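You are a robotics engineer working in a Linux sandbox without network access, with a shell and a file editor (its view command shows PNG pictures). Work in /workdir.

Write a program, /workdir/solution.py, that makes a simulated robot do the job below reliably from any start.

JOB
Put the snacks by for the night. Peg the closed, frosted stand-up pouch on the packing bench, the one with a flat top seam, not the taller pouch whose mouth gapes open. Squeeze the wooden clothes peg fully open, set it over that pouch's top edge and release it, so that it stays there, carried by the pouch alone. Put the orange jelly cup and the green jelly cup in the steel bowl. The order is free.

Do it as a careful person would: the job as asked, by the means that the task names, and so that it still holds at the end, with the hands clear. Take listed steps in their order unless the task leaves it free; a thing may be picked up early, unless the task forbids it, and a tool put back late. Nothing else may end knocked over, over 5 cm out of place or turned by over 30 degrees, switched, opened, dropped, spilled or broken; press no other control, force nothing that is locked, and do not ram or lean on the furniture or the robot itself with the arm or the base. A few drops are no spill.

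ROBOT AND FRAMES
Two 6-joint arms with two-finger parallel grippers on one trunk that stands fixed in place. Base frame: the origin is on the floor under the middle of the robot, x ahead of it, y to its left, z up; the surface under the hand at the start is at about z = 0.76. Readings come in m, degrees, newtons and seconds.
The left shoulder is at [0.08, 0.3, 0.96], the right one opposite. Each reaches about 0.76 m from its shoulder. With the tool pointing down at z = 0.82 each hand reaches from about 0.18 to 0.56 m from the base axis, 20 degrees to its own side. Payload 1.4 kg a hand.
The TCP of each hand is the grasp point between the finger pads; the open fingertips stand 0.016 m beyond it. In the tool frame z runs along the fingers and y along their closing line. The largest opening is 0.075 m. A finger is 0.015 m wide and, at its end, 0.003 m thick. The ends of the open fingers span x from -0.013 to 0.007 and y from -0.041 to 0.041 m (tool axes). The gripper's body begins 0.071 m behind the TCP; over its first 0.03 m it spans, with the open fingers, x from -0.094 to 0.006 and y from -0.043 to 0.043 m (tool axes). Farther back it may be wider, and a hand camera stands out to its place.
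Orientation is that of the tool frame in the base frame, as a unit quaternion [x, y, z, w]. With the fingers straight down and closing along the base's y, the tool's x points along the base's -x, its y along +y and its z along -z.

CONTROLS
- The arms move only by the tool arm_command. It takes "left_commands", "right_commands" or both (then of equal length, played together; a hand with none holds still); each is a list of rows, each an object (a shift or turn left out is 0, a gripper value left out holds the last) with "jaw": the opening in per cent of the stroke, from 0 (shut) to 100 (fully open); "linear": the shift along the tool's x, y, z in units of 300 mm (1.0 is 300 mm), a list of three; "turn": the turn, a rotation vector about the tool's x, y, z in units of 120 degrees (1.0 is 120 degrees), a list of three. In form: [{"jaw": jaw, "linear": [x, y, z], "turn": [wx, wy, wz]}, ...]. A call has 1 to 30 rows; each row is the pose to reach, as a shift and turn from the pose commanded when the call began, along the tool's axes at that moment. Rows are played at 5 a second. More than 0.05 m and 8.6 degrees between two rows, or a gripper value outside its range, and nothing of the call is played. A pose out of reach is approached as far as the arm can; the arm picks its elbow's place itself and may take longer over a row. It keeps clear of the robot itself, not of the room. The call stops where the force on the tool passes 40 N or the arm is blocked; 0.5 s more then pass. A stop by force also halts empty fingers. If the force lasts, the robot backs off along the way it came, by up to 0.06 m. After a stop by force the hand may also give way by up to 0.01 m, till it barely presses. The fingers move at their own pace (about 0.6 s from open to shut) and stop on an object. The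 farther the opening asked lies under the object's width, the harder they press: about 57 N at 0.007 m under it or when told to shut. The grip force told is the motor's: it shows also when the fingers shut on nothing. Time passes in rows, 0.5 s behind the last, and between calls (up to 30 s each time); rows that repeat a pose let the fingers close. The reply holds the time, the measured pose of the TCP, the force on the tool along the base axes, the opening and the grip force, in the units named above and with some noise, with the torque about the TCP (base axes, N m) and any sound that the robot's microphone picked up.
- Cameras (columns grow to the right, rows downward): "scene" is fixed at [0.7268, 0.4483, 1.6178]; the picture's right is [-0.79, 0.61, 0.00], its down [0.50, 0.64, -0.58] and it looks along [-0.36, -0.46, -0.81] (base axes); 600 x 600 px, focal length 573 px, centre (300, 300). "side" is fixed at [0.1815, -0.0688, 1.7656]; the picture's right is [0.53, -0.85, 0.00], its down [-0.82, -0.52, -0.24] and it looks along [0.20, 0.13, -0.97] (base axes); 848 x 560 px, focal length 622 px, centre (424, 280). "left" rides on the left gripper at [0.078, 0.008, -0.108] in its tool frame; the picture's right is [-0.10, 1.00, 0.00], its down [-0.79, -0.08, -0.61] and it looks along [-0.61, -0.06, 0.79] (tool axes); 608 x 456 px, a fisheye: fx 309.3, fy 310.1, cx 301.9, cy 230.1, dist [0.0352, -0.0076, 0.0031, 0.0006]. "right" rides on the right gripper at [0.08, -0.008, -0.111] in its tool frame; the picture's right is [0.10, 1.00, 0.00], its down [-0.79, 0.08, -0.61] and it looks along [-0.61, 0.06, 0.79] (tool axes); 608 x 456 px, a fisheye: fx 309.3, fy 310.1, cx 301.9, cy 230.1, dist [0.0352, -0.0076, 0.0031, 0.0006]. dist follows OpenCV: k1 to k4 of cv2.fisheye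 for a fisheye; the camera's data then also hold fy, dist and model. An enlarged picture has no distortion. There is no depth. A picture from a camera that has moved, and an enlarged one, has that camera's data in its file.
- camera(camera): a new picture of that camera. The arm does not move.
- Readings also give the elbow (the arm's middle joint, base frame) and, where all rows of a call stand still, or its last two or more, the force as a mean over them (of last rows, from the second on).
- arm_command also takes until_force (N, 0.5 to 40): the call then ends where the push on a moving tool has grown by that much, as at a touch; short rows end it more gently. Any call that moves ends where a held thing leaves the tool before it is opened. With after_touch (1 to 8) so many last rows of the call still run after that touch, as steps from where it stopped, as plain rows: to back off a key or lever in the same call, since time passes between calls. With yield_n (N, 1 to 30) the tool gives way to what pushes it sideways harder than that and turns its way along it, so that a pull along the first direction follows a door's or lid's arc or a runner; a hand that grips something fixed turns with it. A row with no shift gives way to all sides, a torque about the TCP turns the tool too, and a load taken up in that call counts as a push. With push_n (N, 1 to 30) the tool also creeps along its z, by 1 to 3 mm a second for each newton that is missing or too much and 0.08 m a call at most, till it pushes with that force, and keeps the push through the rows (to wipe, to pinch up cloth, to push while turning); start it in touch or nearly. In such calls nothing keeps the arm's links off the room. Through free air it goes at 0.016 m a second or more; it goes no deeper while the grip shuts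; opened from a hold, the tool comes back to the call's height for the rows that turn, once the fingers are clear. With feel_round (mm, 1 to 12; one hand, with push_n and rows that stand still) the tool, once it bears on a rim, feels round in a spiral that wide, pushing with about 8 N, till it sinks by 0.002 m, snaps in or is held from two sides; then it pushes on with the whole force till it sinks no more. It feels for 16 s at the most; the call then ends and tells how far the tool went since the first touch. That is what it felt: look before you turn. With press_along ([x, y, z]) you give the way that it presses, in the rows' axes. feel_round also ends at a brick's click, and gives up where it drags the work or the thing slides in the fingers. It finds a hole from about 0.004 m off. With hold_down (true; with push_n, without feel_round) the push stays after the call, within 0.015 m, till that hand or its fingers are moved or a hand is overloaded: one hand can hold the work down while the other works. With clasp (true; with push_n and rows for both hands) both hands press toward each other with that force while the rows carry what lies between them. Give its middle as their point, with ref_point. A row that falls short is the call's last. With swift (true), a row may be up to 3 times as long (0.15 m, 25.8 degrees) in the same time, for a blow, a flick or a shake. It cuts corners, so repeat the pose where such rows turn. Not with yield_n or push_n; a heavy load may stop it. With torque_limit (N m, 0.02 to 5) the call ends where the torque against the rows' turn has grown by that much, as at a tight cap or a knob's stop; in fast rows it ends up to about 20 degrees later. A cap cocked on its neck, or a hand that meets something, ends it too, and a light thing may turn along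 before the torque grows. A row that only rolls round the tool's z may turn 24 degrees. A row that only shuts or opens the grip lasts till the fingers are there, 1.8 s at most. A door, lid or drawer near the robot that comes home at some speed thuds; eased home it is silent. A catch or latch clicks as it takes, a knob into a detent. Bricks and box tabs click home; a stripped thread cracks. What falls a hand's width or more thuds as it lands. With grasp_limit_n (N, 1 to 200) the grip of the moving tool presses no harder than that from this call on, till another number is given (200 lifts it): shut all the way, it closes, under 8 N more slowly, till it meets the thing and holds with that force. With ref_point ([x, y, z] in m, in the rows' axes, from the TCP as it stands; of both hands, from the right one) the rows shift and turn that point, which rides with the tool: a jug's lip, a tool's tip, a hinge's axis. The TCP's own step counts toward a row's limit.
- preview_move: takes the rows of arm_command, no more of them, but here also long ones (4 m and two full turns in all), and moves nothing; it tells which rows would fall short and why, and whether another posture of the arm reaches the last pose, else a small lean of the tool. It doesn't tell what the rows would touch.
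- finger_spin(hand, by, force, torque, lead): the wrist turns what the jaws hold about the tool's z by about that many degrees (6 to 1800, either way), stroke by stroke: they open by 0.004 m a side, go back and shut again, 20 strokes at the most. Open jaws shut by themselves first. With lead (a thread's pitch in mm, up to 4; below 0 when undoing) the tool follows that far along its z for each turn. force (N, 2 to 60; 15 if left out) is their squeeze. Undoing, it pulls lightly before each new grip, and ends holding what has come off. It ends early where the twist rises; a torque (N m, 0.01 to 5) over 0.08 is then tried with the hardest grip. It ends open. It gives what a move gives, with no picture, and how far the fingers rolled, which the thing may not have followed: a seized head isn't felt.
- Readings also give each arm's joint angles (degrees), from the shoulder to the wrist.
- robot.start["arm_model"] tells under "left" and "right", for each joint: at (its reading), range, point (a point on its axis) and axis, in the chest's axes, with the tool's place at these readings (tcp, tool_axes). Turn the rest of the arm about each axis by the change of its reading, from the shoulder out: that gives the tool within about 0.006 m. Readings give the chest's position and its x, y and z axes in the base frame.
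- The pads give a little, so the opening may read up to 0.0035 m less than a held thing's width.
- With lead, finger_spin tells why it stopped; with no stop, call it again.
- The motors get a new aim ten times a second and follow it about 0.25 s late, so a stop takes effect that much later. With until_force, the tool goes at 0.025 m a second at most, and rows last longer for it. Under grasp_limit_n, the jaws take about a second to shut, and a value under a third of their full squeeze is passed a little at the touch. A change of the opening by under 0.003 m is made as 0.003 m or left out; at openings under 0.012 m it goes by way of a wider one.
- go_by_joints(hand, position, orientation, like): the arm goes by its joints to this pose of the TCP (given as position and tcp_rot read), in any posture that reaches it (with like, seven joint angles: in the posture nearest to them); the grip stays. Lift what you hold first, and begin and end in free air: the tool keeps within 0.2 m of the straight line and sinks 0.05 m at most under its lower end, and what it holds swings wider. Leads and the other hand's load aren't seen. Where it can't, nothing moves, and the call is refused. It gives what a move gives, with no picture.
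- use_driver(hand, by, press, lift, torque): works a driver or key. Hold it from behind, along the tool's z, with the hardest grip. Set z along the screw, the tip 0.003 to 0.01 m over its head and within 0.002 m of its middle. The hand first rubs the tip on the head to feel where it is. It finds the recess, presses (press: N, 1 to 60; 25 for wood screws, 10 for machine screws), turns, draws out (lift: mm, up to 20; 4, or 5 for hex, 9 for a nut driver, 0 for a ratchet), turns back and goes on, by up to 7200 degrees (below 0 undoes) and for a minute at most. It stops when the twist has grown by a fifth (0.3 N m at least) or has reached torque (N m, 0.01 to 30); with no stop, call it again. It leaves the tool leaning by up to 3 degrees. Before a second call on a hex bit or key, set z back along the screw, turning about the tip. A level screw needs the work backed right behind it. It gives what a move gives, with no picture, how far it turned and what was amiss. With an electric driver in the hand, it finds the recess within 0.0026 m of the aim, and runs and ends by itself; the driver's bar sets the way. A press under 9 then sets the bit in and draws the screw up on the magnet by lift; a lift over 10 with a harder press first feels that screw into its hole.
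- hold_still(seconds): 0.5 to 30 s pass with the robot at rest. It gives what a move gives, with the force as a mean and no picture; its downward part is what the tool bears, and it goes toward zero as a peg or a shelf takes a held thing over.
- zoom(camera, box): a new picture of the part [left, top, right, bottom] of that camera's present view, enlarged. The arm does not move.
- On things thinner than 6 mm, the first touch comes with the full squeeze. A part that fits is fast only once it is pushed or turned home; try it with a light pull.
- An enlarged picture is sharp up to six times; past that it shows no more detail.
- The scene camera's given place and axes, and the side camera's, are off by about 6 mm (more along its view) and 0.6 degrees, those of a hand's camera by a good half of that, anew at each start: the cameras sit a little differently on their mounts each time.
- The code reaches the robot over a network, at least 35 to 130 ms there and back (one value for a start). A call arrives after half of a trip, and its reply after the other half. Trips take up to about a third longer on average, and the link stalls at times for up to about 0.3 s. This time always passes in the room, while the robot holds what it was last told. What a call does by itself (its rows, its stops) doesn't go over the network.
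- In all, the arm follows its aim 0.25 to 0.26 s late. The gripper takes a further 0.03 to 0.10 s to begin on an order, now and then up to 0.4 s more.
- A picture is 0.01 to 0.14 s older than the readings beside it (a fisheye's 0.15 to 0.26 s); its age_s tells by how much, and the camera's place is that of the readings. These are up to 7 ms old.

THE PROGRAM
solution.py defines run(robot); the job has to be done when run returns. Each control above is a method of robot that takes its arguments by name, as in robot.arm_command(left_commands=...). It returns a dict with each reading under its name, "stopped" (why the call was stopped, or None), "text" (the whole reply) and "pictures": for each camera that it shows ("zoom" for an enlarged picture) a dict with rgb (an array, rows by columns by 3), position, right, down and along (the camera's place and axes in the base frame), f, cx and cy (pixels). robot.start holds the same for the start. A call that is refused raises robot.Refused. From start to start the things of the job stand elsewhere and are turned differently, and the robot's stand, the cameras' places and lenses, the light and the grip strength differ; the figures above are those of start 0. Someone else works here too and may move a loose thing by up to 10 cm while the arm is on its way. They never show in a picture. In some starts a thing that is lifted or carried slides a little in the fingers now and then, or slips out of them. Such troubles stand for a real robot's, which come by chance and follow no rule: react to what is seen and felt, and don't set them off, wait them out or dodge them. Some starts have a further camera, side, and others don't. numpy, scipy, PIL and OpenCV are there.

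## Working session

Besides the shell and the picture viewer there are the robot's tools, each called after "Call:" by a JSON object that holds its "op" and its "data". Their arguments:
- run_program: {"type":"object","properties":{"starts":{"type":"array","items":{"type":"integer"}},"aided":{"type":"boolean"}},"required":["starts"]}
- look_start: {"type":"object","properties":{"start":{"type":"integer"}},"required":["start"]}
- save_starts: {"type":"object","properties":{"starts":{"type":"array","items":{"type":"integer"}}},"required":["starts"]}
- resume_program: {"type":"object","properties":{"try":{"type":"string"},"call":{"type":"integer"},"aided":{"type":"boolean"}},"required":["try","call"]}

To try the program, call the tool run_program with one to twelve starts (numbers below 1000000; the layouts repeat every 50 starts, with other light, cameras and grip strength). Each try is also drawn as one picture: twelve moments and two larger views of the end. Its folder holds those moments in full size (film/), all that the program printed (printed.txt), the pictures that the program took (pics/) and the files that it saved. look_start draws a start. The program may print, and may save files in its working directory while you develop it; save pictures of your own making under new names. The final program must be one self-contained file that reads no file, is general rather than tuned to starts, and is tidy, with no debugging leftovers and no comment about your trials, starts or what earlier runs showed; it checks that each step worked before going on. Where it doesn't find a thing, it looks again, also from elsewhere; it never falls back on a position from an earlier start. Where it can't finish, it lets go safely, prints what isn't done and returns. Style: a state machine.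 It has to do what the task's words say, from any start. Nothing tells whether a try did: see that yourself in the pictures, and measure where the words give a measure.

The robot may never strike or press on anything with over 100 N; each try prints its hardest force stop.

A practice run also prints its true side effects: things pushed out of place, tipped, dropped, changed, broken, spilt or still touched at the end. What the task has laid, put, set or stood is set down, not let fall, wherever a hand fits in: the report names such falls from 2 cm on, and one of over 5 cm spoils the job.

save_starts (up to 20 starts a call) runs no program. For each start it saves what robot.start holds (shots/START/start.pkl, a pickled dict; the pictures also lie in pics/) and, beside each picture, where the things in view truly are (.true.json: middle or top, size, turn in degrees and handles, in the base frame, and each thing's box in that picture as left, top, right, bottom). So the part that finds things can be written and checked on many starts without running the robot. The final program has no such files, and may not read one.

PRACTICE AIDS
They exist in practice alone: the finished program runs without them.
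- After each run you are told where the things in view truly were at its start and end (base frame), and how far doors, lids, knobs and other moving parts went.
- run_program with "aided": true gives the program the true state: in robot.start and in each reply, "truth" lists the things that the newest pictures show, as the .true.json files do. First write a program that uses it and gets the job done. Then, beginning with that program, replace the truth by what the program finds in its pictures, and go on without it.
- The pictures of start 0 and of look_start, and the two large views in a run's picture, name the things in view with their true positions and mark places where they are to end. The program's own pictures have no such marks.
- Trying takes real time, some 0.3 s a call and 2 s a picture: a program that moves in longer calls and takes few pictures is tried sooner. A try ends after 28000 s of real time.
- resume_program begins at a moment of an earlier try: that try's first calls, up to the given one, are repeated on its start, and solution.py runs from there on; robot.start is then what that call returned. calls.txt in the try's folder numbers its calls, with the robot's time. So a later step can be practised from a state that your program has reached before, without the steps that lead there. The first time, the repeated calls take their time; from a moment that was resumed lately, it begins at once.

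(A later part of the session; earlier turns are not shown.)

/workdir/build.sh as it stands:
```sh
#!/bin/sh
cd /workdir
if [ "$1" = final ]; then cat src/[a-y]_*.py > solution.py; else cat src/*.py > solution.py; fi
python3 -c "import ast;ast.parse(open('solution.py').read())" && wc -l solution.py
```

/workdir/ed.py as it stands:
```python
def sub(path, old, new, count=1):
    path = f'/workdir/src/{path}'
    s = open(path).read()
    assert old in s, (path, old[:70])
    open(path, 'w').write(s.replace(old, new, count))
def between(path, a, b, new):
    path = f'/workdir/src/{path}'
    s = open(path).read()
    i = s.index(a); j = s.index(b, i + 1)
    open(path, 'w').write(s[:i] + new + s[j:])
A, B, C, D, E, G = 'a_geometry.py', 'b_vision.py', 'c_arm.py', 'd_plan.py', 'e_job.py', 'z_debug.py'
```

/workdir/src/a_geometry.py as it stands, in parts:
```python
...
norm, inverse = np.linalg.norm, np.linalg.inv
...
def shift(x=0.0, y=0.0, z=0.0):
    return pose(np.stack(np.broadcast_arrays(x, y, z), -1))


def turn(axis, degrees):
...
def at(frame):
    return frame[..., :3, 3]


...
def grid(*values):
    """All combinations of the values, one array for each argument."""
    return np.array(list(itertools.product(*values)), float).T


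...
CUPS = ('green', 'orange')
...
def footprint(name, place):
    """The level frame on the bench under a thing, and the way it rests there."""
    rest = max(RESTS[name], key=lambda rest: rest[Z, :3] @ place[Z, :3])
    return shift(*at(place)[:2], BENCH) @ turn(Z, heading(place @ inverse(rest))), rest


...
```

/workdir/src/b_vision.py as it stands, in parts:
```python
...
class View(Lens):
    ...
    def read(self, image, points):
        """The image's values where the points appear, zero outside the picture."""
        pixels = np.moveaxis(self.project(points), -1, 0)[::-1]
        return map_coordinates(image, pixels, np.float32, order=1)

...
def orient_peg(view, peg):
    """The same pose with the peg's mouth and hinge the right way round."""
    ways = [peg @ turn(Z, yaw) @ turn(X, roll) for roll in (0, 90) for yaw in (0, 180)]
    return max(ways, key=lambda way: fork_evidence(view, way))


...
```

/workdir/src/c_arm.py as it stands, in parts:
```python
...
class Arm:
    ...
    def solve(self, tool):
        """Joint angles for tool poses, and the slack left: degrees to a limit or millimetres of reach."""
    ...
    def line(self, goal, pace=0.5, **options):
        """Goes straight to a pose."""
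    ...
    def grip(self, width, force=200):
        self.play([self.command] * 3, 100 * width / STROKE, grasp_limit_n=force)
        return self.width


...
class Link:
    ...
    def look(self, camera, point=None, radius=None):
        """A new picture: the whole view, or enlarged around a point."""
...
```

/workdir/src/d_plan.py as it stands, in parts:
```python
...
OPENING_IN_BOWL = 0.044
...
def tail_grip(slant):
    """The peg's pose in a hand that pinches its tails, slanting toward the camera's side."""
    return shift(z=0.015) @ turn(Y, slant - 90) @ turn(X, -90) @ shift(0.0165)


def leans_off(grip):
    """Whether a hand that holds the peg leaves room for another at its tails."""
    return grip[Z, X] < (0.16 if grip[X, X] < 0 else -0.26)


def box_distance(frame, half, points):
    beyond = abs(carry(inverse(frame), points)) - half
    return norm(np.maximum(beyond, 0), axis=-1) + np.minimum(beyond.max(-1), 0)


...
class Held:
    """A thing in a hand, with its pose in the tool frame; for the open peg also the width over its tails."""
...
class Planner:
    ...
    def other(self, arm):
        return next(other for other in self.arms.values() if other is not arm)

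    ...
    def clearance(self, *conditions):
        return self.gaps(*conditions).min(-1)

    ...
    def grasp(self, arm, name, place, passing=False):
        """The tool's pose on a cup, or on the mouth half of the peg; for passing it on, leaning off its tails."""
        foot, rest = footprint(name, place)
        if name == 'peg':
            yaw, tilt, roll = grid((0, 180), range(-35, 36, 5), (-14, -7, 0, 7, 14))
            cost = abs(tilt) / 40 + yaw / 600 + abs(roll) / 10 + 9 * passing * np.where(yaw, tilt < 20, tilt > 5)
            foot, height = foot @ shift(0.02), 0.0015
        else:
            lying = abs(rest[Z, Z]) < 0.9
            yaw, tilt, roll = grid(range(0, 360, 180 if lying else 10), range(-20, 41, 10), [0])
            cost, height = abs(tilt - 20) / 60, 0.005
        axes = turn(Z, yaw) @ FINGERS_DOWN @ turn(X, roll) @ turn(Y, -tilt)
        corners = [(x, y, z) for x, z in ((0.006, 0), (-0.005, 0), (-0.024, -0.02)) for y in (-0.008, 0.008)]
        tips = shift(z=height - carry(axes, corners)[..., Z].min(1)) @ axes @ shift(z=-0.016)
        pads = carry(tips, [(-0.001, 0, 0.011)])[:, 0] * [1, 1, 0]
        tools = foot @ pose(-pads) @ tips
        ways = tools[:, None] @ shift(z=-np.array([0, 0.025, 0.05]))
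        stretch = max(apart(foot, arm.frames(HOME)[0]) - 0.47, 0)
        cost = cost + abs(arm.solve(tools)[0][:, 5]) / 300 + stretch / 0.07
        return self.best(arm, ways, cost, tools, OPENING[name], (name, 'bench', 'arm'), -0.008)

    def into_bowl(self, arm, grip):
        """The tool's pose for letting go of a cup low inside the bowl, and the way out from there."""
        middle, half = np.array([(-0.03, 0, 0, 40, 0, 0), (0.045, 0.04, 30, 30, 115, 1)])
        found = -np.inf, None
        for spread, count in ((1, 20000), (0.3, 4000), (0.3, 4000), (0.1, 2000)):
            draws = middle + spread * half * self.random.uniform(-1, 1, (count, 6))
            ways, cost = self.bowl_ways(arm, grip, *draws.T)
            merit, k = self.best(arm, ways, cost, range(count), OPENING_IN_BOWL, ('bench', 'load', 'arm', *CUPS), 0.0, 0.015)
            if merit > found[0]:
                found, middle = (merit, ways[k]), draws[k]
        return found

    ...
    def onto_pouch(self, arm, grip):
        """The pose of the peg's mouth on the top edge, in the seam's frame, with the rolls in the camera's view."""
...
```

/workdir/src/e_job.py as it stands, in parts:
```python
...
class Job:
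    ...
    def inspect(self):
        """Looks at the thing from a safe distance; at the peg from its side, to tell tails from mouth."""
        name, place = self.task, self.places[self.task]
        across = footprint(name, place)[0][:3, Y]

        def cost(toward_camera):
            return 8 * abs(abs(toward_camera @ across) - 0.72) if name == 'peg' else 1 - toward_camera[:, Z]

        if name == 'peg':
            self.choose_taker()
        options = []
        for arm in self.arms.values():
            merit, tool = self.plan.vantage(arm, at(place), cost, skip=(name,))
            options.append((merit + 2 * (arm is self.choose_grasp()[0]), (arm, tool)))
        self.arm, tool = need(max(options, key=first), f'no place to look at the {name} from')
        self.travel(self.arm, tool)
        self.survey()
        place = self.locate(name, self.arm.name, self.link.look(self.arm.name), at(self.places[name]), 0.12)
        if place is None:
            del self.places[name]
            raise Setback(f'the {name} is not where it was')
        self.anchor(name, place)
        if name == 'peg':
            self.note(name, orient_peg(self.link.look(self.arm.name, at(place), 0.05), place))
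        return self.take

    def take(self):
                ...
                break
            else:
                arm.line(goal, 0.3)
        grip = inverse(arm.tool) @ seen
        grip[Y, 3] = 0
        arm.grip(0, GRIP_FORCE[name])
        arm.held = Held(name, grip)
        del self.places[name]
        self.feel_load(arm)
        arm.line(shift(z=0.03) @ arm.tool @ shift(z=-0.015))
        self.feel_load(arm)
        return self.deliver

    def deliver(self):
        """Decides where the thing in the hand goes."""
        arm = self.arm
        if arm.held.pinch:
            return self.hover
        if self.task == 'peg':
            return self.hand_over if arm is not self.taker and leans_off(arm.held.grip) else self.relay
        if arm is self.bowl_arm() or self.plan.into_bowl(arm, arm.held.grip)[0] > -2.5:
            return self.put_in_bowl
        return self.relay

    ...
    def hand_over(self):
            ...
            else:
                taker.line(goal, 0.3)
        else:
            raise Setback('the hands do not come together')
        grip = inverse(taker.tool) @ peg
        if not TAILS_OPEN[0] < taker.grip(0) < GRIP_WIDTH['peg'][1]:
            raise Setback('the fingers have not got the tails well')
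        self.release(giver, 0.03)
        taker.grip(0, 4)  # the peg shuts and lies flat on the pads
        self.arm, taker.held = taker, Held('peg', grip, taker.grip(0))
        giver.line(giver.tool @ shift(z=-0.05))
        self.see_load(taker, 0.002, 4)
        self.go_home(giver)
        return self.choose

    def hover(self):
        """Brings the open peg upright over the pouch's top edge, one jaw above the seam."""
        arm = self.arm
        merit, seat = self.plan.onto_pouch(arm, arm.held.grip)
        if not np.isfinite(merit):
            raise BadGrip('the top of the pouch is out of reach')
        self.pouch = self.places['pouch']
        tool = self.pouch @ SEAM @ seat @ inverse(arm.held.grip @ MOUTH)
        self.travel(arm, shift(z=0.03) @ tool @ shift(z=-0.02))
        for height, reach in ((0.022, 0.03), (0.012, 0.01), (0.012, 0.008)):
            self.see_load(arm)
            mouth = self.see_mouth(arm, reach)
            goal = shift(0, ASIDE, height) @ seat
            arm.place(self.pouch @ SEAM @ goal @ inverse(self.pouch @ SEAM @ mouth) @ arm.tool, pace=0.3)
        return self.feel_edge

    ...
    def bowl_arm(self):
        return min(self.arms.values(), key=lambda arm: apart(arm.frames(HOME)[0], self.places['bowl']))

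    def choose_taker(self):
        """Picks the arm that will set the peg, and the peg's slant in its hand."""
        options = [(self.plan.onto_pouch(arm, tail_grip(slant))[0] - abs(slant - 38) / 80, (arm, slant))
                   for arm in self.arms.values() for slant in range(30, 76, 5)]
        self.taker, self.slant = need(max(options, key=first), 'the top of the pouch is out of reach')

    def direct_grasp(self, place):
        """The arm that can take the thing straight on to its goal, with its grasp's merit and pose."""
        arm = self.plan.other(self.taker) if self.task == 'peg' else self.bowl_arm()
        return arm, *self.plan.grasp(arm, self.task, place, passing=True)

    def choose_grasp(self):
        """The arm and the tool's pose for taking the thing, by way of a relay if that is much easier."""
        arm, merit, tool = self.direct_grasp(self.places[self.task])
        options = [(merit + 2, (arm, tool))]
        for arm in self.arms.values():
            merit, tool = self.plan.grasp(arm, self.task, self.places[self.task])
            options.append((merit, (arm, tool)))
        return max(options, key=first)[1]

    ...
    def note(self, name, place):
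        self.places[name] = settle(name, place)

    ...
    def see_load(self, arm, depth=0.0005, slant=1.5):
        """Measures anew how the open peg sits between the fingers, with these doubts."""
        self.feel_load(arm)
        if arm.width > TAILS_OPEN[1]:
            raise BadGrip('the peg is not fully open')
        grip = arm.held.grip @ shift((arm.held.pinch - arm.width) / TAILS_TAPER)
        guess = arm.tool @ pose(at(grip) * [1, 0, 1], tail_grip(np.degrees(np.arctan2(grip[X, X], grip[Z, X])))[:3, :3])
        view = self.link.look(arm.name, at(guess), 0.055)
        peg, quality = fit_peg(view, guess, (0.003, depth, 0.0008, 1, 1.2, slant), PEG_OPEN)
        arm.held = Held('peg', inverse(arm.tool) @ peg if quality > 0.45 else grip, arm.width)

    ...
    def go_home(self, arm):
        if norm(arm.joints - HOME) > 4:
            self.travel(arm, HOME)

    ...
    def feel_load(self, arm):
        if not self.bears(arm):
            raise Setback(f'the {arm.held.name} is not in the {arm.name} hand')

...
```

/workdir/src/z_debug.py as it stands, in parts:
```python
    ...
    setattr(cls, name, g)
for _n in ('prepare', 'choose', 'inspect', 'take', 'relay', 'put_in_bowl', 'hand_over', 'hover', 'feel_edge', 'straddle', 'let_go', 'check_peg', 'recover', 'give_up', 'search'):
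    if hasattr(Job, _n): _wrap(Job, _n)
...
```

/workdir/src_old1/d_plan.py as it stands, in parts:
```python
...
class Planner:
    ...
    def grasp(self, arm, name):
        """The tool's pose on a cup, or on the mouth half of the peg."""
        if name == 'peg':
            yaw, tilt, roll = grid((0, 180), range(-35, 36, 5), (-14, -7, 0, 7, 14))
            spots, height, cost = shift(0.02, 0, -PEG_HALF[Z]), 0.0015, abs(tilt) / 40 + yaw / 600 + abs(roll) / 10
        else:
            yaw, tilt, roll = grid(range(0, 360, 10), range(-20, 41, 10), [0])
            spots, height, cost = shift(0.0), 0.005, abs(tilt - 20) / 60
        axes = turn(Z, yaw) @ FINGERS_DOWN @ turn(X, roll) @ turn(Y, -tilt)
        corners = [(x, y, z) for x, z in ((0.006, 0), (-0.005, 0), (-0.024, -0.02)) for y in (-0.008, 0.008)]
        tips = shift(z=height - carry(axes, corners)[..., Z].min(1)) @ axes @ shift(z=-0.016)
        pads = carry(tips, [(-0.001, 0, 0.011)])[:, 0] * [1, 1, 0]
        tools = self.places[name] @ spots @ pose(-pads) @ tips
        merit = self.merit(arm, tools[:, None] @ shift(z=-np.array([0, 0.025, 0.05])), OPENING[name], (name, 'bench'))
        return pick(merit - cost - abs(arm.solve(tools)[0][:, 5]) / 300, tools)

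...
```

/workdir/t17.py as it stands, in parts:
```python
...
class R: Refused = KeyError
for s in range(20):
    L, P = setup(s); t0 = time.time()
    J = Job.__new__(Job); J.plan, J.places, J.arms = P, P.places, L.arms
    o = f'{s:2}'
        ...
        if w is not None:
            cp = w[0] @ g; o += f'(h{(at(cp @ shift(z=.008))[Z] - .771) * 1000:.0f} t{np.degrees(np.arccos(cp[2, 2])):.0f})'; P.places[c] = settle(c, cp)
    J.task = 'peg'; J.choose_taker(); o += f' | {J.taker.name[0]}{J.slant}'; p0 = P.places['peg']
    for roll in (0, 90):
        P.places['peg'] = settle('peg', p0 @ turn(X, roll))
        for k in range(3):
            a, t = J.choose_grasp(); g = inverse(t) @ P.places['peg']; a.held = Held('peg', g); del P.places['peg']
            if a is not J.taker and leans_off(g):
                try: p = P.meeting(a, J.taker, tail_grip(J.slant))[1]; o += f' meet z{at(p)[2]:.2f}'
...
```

```bash
cd /workdir; export OMP_NUM_THREADS=1; time python3 t17.py
```

```text
 0 g:r -2.2(h11 t20) o:l -3.1 relay>r -2.3(h11 t21) | l30 meet z0.94 | meet z0.91 | 8.6
 1 g:r -2.1(h9 t15) o:r -1.9(h9 t14) | l35 meet z0.88 | NO MEET | 4.0
 2 g:r -2.8(h13 t30) o:l -7.3 relay>r -2.9(h13 t30) | l30 meet z0.89 | meet z1.00 | 7.7
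 3 g:r -2.5(h12 t25) o:r -2.6(h12 t24) | l40 meet z0.86 | meet z1.01 | 5.5
 4 g:r -2.5(h11 t22) o:r -2.6(h15 t29) | r40 meet z0.94 | NO MEET | 5.2
 5 g:r -2.9(h15 t31) o:r -2.9(h13 t29) | l45 relay(l) meet z0.85 | relay(l) NO MEET | 8.1
 6 g:r -1.8(h6 t5) o:r -1.9(h8 t9) | l40 relay(l) meet z0.86 | relay(l) NO MEET | 6.3
 7 g:r -1.7(h8 t8) o:r -1.6(h7 t5) | r40 meet z0.97 | NO MEET | 4.0
 8 g:r -2.6(h15 t29) o:r -2.2(h11 t20) | l40 meet z0.88 | NO MEET | 5.1
 9 g:r -1.9(h7 t7) o:l -6.9 relay>r -2.0(h10 t11) | l30 meet z0.90 | meet z0.89 | 6.6
10 g:r -2.0(h9 t15) o:l -7.2 relay>r -2.0(h8 t10) | l35 relay(r) meet z0.92 | relay(r) meet z0.97 | 11.1
11 g:r -2.8(h13 t30) o:l -7.6 relay>r -2.9(h13 t28) | l30 relay(l) meet z0.92 | relay(l) NO MEET | 8.0
12 g:r -1.6(h9 t15) o:r -2.0(h11 t19) | r40 relay(r) meet z1.00 | relay(r) NO MEET | 4.6
13 g:r -7.0(h94 t35) o:l -inf relay>r -6.0(h23 t43) | l30 meet z0.94 | NO MEET | 5.0
14 g:r -3.2(h13 t32) o:r -3.1(h12 t24) | l45 meet z1.00 | NO MEET | 4.3
15 g:r -2.2(h11 t19) o:l -7.3 relay>r -2.2(h11 t19) | l50 meet z0.85 | NO MEET | 5.7
16 g:r -2.1(h10 t16) o:l -7.2 relay>r -2.2(h10 t19) | l40 relay(l) meet z0.92 | relay(l) meet z0.93 | 8.6
17 g:r -2.0(h10 t16) o:l -7.3 relay>r -2.1(h10 t16) | r50 relay(r) meet z0.93 | relay(r) NO MEET | 9.4
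18 g:r -4.0(h16 t41) o:r -3.9(h15 t29) | r50 relay(r) meet z0.99 | relay(r) NO MEET | 6.9
19 g:r -3.1(h13 t28) o:r -3.1(h13 t30) | l45 meet z0.97 | NO MEET | 5.4
real	2m12.613s
user	2m5.027s
sys	0m7.273s
```

```bash
cd /workdir; cat > p1.py <<'E'
from ed import *
sub(D, '''    """Whether a hand that holds the peg leaves room for another at its tails."""
    return grip[Z, X]''', '''    """Whether a hand holds the peg by its sides and leaves room for another at its tails."""
    return abs(grip[Y, Y]) > 0.7 and grip[Z, X]''')
sub(D, "def box_distance(", '''def on_its_side(peg):
    """Whether the peg lies so that a hand can pinch its tails from above."""
    return abs(peg[Z, Y]) > 0.7


def box_distance(''')
between(D, '''        """The tool's pose on a cup, or on the mouth half''', "            yaw, tilt, roll = grid((0, 180), range(-35", '''        """The tool's pose on a cup, or on the mouth half of the peg.

        For passing the peg on: leaning off its tails or, if it lies on its side, right on them.
        """
        foot, rest = footprint(name, place)
        if name == 'peg' and passing and on_its_side(place):
            yaw, tilt, roll = grid([180], (25, 30), (-7, 0, 7))
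            foot, height, cost = foot @ shift(-0.02), 0.0015, (30 - tilt) / 10 + abs(roll) / 7
        elif name == 'peg':
''')
sub(E, "        arm = self.plan.other(self.taker) if self.task == 'peg' else self.bowl_arm()\n",
"""        if self.task == 'peg':
            arm = self.taker if on_its_side(place) else self.plan.other(self.taker)
        else:
            arm = self.bowl_arm()
""")
sub(E, "        options = [(merit + 2, (arm, tool))]", "        options = [(merit + 2 + self.steps / 10, (arm, tool))]")
sub(E, """        options = [(self.plan.onto_pouch(arm, tail_grip(slant))[0] - abs(slant - 38) / 80, (arm, slant))
                   for arm in self.arms.values() for slant in range(30, 76, 5)]""", """        slants = [60] if on_its_side(self.places['peg']) else range(30, 76, 5)
        options = [(self.plan.onto_pouch(arm, tail_grip(slant))[0] - abs(slant - 38) / 80, (arm, slant))
                   for arm in self.arms.values() for slant in slants]""")
sub(E, """            self.note(name, orient_peg(self.link.look(self.arm.name, at(place), 0.05), place))
""", """            self.note(name, orient_peg(self.link.look(self.arm.name, at(place), 0.05), place))
            self.choose_taker()
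""")
sub(E, """        self.feel_load(arm)
        return self.deliver
""", """        self.feel_load(arm)
        by_tails = name == 'peg' and at(inverse(grip) @ shift(z=0.011))[X] < -0.008
        return self.squeeze if by_tails and abs(grip[Y, Z]) > 0.7 else self.deliver
""")
between(E, "        taker.grip(0, 4)  # the peg", "    def hover(self):", '''        self.arm, taker.held = taker, Held('peg', grip)
        giver.line(giver.tool @ shift(z=-0.05))
        return self.squeeze

    def squeeze(self):
        """Lets the peg shut, so that its tails lie flat on the pads, and squeezes it fully open."""
        arm = self.arm
        arm.grip(0, 4)
        arm.held.pinch = arm.grip(0)
        self.see_load(arm, 0.002, 4)
        self.go_home(self.plan.other(arm))
        return self.choose

''')
sub(D, "('bench', 'load', 'arm', *CUPS), 0.0, 0.015)", "('bench', 'load', 'arm', *CUPS), -0.02, 0.015)")
sub(G, "'hand_over', 'hover'", "'hand_over', 'squeeze', 'hover'")
s=open('t17.py').read()
s=s.replace("J.plan, J.places, J.arms = P, P.places, L.arms","J.plan, J.places, J.arms, J.steps = P, P.places, L.arms, 3")
s=s.replace("t{np.degrees(np.arccos(cp[2, 2])):.0f})'","t{np.degrees(np.arccos(cp[2, 2])):.0f} g{P.clearance(a, a.solve(w)[0], OPENING_IN_BOWL, (\"bench\", \"arm\", *CUPS)).min() * 1000:.0f} s{a.solve(w)[1].min():.0f})'")
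s=s.replace("        for k in range(3):\n","        J.choose_taker(); o += f' {J.taker.name[0]}{J.slant}'\n        for k in range(3):\n")
s=s.replace("            if a is not J.taker and leans_off(g):","            if at(inverse(g) @ shift(z=0.011))[X] < -0.008: o += f' direct {P.onto_pouch(a, g)[0]:.1f}'; a.held = None; break\n            if a is not J.taker and leans_off(g):")
s=s.replace("; o += f' | {J.taker.name[0]}{J.slant}'; p0","; o += ' |'; p0").replace("for s in range(20):","for s in map(int, sys.argv[1:]):")
open('t17.py','w').write(s)
E
python3 p1.py && ./build.sh; export OMP_NUM_THREADS=1; (python3 t17.py 0 1 2 3 4 5 6 7 8 9 > o1.txt &  python3 t17.py 13 13 18 10 11 12 14 15 16 17 19 > o2.txt; wait); cat o1.txt o2.txt
```

```text
1695 solution.py
 0 g:r -2.2(h11 t20 g8 s19) o:l -3.1 relay>r -2.3(h11 t21 g8 s18) | l30 meet z0.94 | l60 direct -inf | 8.5
 1 g:r -2.1(h9 t15 g8 s18) o:r -1.9(h9 t14 g9 s20) | l35 meet z0.88 | l60 relay(l) direct -inf | 4.9
 2 g:r -2.8(h13 t30 g5 s19) o:l -6.4 relay>r -2.9(h13 t30 g5 s18) | l30 meet z0.89 | l60 direct -inf | 8.9
 3 g:r -2.5(h12 t25 g7 s19) o:r -2.6(h12 t24 g6 s19) | l40 meet z0.86 | l60 relay(l) direct -inf | 6.1
 4 g:r -2.5(h11 t22 g6 s20) o:r -2.6(h15 t29 g8 s21) | r40 meet z0.94 | r60 relay(l) direct -inf | 6.1
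 5 g:r -2.9(h15 t31 g6 s19) o:r -2.9(h13 t29 g5 s19) | l45 relay(l) meet z0.85 | l60 relay(l) direct -inf | 7.2
 6 g:r -1.8(h6 t5 g9 s20) o:r -1.9(h8 t9 g8 s20) | l40 relay(l) meet z0.86 | l60 relay(l) direct -inf | 5.5
 7 g:r -1.7(h8 t8 g11 s19) o:r -1.6(h7 t5 g11 s19) | r40 meet z0.97 | r60 relay(l) direct -inf | 4.3
 8 g:r -2.6(h15 t29 g8 s19) o:r -2.2(h11 t20 g8 s18) | l40 meet z0.88 | l60 relay(r) direct -inf | 5.6
 9 g:r -1.9(h7 t7 g9 s19) o:l -6.3 relay>r -2.0(h10 t11 g10 s18) | l30 meet z0.90 | l60 relay(l) direct -inf | 8.3
13 g:r -6.4(h50 t53 g-0 s20) o:l -7.6 relay>r -6.4(h49 t50 g-1 s60) | l30 meet z0.94 | l60 relay(l) direct -inf | 8.0
13 g:r -6.4(h50 t53 g-0 s20) o:l -7.6 relay>r -6.4(h49 t50 g-1 s60) | l30 meet z0.94 | l60 relay(l) direct -inf | 8.0
18 g:r -3.8(h15 t39 g1 s17) o:r -3.6(h14 t31 g0 s19) | r50 relay(r) meet z0.99 | r60 relay(r) direct -inf | 5.9
10 g:r -2.0(h9 t15 g9 s19) o:l -6.4 relay>r -2.0(h8 t10 g8 s18) | l35 relay(r) meet z0.92 | l60 relay(r) direct -inf | 8.6
11 g:r -2.8(h13 t30 g5 s18) o:l -6.4 relay>r -2.9(h13 t28 g5 s18) | l30 relay(l) meet z0.92 | l60 relay(l) direct -inf | 10.1
12 g:r -1.6(h9 t15 g14 s19) o:r -2.0(h11 t19 g10 s18) | r40 relay(r) meet z1.00 | l60 relay(r) direct -inf | 5.5
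14 g:r -3.2(h13 t32 g3 s20) o:r -3.1(h9 t15 g1 s18) | l45 meet z1.00 | l60 direct -inf | 5.4
15 g:r -2.2(h11 t19 g9 s18) o:l -6.3 relay>r -2.2(h11 t19 g9 s19) | l50 meet z0.85 | l60 direct -inf | 7.3
16 g:r -2.1(h10 t16 g9 s20) o:l -6.4 relay>r -2.2(h10 t19 g8 s23) | l40 relay(l) meet z0.92 | l60 relay(l) direct -inf | 9.4
17 g:r -2.0(h10 t16 g9 s21) o:l -6.4 relay>r -2.1(h10 t16 g8 s19) | r50 relay(r) meet z0.93 | r60 direct -inf | 8.8
19 g:r -3.1(h13 t28 g3 s19) o:r -3.1(h13 t30 g3 s18) | l45 meet z0.97 | l60 direct -inf | 4.1
```

```bash
cd /workdir; cat > p1.py <<'E'
from ed import *
sub(E, "inverse(arm.tool) @ peg if quality > 0.45 else grip, arm.width)", "inverse(arm.tool) @ (peg if quality > 0.45 else guess), arm.width)")
s=open('t17.py').read()
s=s.replace("P.onto_pouch(a, g)[0]","P.onto_pouch(a, g @ turn(X, 180))[0]")
open('t17.py','w').write(s)
E
python3 p1.py; rm -f todo.txt; ./build.sh; export OMP_NUM_THREADS=1; python3 t17.py 0 4 12 | cut -d'|' -f3
```

```text
1695 solution.py
 l60 direct -inf 
 r60 relay(l) direct -inf 
 l60 relay(r) direct -inf 
```

Call:
{"op": "run_program", "data": {"starts": [13,4,0], "aided": true}}

```text
start 13: the program ran to its end; ended at 663 s after 468 calls; force stops 0; side effects: jelly cup was let fall 3 cm into its place; jelly cup was let fall 3 cm into its place; picture: runs/067_start13/film.png
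truly, at the start (base frame, m): clothes peg jaw middle [0.394, -0.039, 0.769], turned to -0.0 degrees (shut 0.0, open 12.0); clothes peg middle [0.392, -0.034, 0.763], turned -71.0 degrees; green wafer roll pouch middle [0.541, 0.08, 0.84], turned -28.0 degrees; jelly cup middle [0.502, 0.185, 0.771], turned 155.0 degrees; steel mixing bowl middle [0.761, -0.149, 0.805], turned -120.0 degrees; jelly cup middle [0.478, -0.247, 0.771], turned 105.0 degrees; sealer timer dial middle [0.611, -0.365, 0.791], turned to 0.0 degrees (shut 0.0, open 240.0); memo pad middle [0.629, 0.33, 0.764], turned -110.0 degrees; clear wrapper middle [0.671, 0.361, 0.76], its own corners [[0.638, 0.399, 0.76], [0.63, 0.33, 0.76], [0.705, 0.322, 0.76], [0.712, 0.391, 0.76]], 100% lying open; sealer arm middle [0.763, -0.37, 0.902], turned to -0.0 degrees (shut 0.0, open 20.0); heat sealer middle [0.78, -0.37, 0.809], turned -90.0 degrees; tea carton flap middle [0.777, 0.212, 0.768], turned to 52.0 degrees (shut 0.0, open 88.0)
truly, at the end (base frame, m): clothes peg jaw middle [0.413, 0.157, 0.765], turned to -0.0 degrees (shut 0.0, open 12.0); clothes peg middle [0.409, 0.15, 0.765], turned 116.0 degrees; green wafer roll pouch middle [0.541, 0.08, 0.839]; jelly cup middle [0.737, -0.159, 0.776], turned 137.0 degrees; steel mixing bowl middle [0.759, -0.148, 0.805], turned -118.0 degrees; jelly cup middle [0.719, -0.141, 0.783], turned -161.0 degrees; sealer timer dial middle [0.611, -0.365, 0.791], turned to 0.0 degrees (shut 0.0, open 240.0); memo pad middle [0.629, 0.33, 0.764], turned -110.0 degrees; sealer arm middle [0.763, -0.37, 0.902], turned to -0.0 degrees (shut 0.0, open 20.0); clear wrapper middle [0.671, 0.361, 0.76], its own corners [[0.638, 0.399, 0.76], [0.63, 0.33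, 0.76], [0.705, 0.322, 0.76], [0.712, 0.391, 0.76]], 100% lying open
truly, parts that move: clothes peg jaw turns from 0 (shut) to 12 (open) degrees: -0 at the start, -0 to 12 on the way, -0 at the end; sealer timer dial turns from 0 (shut) to 240 (open) degrees: 0 at the start, 0 to 0 on the way, 0 at the end; sealer arm turns from 0 (shut) to 20 (open) degrees: -0 at the start, -0 to -0 on the way, -0 at the end; tea carton flap turns from 0 (shut) to 88 (open) degrees: 52 at the start, 52 to 52 on the way, 52 at the end
   STOP stopped in row 3 (left hand): the held thing left the tool; the commanded pose is now the measured one
squeeze: the peg is not in the left hand
hover: the top of the pouch is out of reach
hover: the top of the pouch is out of reach
hover: the top of the pouch is out of reach
hover: the top of the pouch is out of reach
hover: the top of the pouch is out of reach
inspect: the peg is not where it was
inspect: the peg is not where it was
Not done: the peg on the closed pouch

start 4: the program ran to its end; ended at 684 s after 476 calls; force stops 0; side effects: none; picture: runs/067_start4/film.png
truly, at the start (base frame, m): clothes peg jaw middle [0.404, -0.055, 0.769], turned to -0.0 degrees (shut 0.0, open 12.0); clothes peg middle [0.402, -0.06, 0.763], turned 71.0 degrees; green wafer roll pouch middle [0.537, 0.041, 0.84], turned -139.0 degrees; jelly cup middle [0.416, 0.087, 0.771], turned -106.0 degrees; steel mixing bowl middle [0.702, -0.278, 0.805], turned -27.0 degrees; jelly cup middle [0.507, -0.241, 0.771], turned 6.0 degrees; memo pad middle [0.629, 0.23, 0.764], turned -110.0 degrees; sealer timer dial middle [0.611, -0.465, 0.791], turned to 0.0 degrees (shut 0.0, open 240.0); clear wrapper middle [0.671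, 0.261, 0.76], its own corners [[0.638, 0.299, 0.76], [0.63, 0.23, 0.76], [0.705, 0.222, 0.76], [0.712, 0.291, 0.76]], 100% lying open; sealer arm middle [0.763, -0.47, 0.902], turned to -0.0 degrees (shut 0.0, open 20.0); heat sealer middle [0.78, -0.47, 0.809], turned -90.0 degrees; tea carton flap middle [0.777, 0.112, 0.768], turned to 52.0 degrees (shut 0.0, open 88.0)
truly, at the end (base frame, m): clothes peg jaw middle [0.432, -0.13, 0.765], turned to -0.0 degrees (shut 0.0, open 12.0); clothes peg middle [0.44, -0.131, 0.765], turned -138.0 degrees; green wafer roll pouch middle [0.537, 0.041, 0.84], turned -139.0 degrees; jelly cup middle [0.703, -0.304, 0.775], turned -78.0 degrees; steel mixing bowl middle [0.702, -0.278, 0.805], turned -27.0 degrees; jelly cup middle [0.709, -0.258, 0.775], turned 2.0 degrees; sealer timer dial middle [0.611, -0.465, 0.791], turned to 0.0 degrees (shut 0.0, open 240.0); memo pad middle [0.629, 0.23, 0.764], turned -110.0 degrees; clear wrapper middle [0.671, 0.261, 0.76], its own corners [[0.638, 0.299, 0.76], [0.63, 0.23, 0.76], [0.705, 0.222, 0.76], [0.712, 0.291, 0.76]], 100% lying open
truly, parts that move: clothes peg jaw turns from 0 (shut) to 12 (open) degrees: -0 at the start, -0 to 12 on the way, -0 at the end; sealer timer dial turns from 0 (shut) to 240 (open) degrees: 0 at the start, 0 to 0 on the way, 0 at the end; sealer arm turns from 0 (shut) to 20 (open) degrees: -0 at the start, -0 to -0 on the way, -0 at the end; tea carton flap turns from 0 (shut) to 88 (open) degrees: 52 at the start, 52 to 52 on the way, 52 at the end
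the fingers have not got the tails well
hand_over: the peg is not to be seen in the hand
   STOP stopped in row 1 (right hand): the held thing left the tool; the commanded pose is now the measured one
squeeze: the peg is not in the right hand
hover: the top of the pouch is out of reach
hover: the top of the pouch is out of reach
hover: the top of the pouch is out of reach
hover: the top of the pouch is out of reach
hover: the top of the pouch is out of reach
Not done: the peg on the closed pouch

start 0: the program ran to its end; ended at 384 s after 228 calls; force stops 0; side effects: none; picture: runs/067_start0/film.png
truly, at the start (base frame, m): clothes peg jaw middle [0.34, 0.041, 0.769], turned to -0.0 degrees (shut 0.0, open 12.0); clothes peg middle [0.34, 0.036, 0.763], turned 86.0 degrees; green wafer roll pouch middle [0.479, 0.111, 0.84], turned -2.0 degrees; jelly cup middle [0.464, 0.33, 0.771], turned -63.0 degrees; steel mixing bowl middle [0.628, -0.046, 0.805], turned 6.0 degrees; jelly cup middle [0.389, -0.115, 0.771], turned -42.0 degrees; sealer timer dial middle [0.561, -0.365, 0.791], turned to 0.0 degrees (shut 0.0, open 240.0); memo pad middle [0.579, 0.33, 0.764], turned -110.0 degrees; clear wrapper middle [0.621, 0.361, 0.76], its own corners [[0.588, 0.399, 0.76], [0.58, 0.33, 0.76], [0.655, 0.322, 0.76], [0.662, 0.391, 0.76]], 100% lying open; sealer arm middle [0.713, -0.37, 0.902], turned to -0.0 degrees (shut 0.0, open 20.0); heat sealer middle [0.73, -0.37, 0.809], turned -90.0 degrees; tea carton flap middle [0.727, 0.212, 0.768], turned to 52.0 degrees (shut 0.0, open 88.0); foil tea packet middle [0.795, 0.217, 0.77], turned 94.0 degrees; tea carton middle [0.793, 0.217, 0.772], turned 94.0 degrees
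truly, at the end (base frame, m): clothes peg jaw middle [0.445, 0.111, 0.947], turned to 4.9 degrees (shut 0.0, open 12.0); clothes peg middle [0.446, 0.118, 0.951], turned 175.0 degrees; green wafer roll pouch middle [0.479, 0.111, 0.84], turned -5.0 degrees; jelly cup middle [0.629, -0.069, 0.775], turned -22.0 degrees; steel mixing bowl middle [0.628, -0.046, 0.805], turned 6.0 degrees; jelly cup middle [0.615, -0.028, 0.775], turned -78.0 degrees; sealer timer dial middle [0.561, -0.365, 0.791], turned to 0.0 degrees (shut 0.0, open 240.0); memo pad middle [0.579, 0.33, 0.764], turned -110.0 degrees; sealer arm middle [0.713, -0.37, 0.902], turned to -0.0 degrees (shut 0.0, open 20.0); clear wrapper middle [0.621, 0.361, 0.76], its own corners [[0.588, 0.399, 0.76], [0.58, 0.33, 0.76], [0.655, 0.322, 0.76], [0.662, 0.391, 0.76]], 100% lying open
truly, parts that move: clothes peg jaw turns from 0 (shut) to 12 (open) degrees: -0 at the start, -0 to 12 on the way, 4.9 at the end; sealer timer dial turns from 0 (shut) to 240 (open) degrees: 0 at the start, 0 to 0 on the way, 0 at the end; sealer arm turns from 0 (shut) to 20 (open) degrees: -0 at the start, -0 to -0 on the way, -0 at the end; tea carton flap turns from 0 (shut) to 88 (open) degrees: 52 at the start, 52 to 52 on the way, 52 at the end
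All done.
```

```bash
cd /workdir && ls && wc -l src/*.py && cat build.sh && cat lg.sh
```

```text
__pycache__
build.sh
dev.py
e1.py
e10.py
e11.py
e12.py
e13.py
e14.py
e15.py
e16.py
e17.py
e18.py
e19.py
e2.py
e3.py
e4.py
e5.py
e6.py
e7.py
e8.py
e9.py
ed.py
exp.sh
exp_head.py
kin.py
lab.py
lg.sh
lying.pkl
mode.txt
mont.py
mouth.py
o1.txt
o2.txt
p1.py
pics
rings.pkl
runs
shots
show.py
solution.py
src
src_old1
start0
strip.py
t1.py
t10.py
t11.py
t12.py
t13.py
t14.py
t15.py
t16.py
t17.py
t18.py
t19.py
t2.py
t20.py
t21.py
t22.py
t23.py
t24.py
t25.py
t26.py
t27.py
t28.py
t29.py
t3.py
t30.py
t31.py
t32.py
t33.py
t34.py
t4.py
t5.py
t6.py
t7.py
t8.py
t9.py
truth.py
v
  137 src/a_geometry.py
  417 src/b_vision.py
  221 src/c_arm.py
  275 src/d_plan.py
  552 src/e_job.py
   93 src/z_debug.py
 1695 total
#!/bin/sh
cd /workdir
if [ "$1" = final ]; then cat src/[a-y]_*.py > solution.py; else cat src/*.py > solution.py; fi
python3 -c "import ast;ast.parse(open('solution.py').read())" && wc -l solution.py
#!/bin/sh
# lg.sh run from to [pattern to drop]
awk -v a=$2 -v b=$3 '{ if (match($0,/\[[0-9]+\]/)) n=substr($0,RSTART+1,RLENGTH-2)+0; if (n>=a && n<=b) print }' runs/$1/log.txt | grep -vE " side | scene |${4:-ZZZ}" | sed -E 's/ +/ /g; s/ttilt/tt/; s/ptilt/pt/' | cut -c1-${5:-170}
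```

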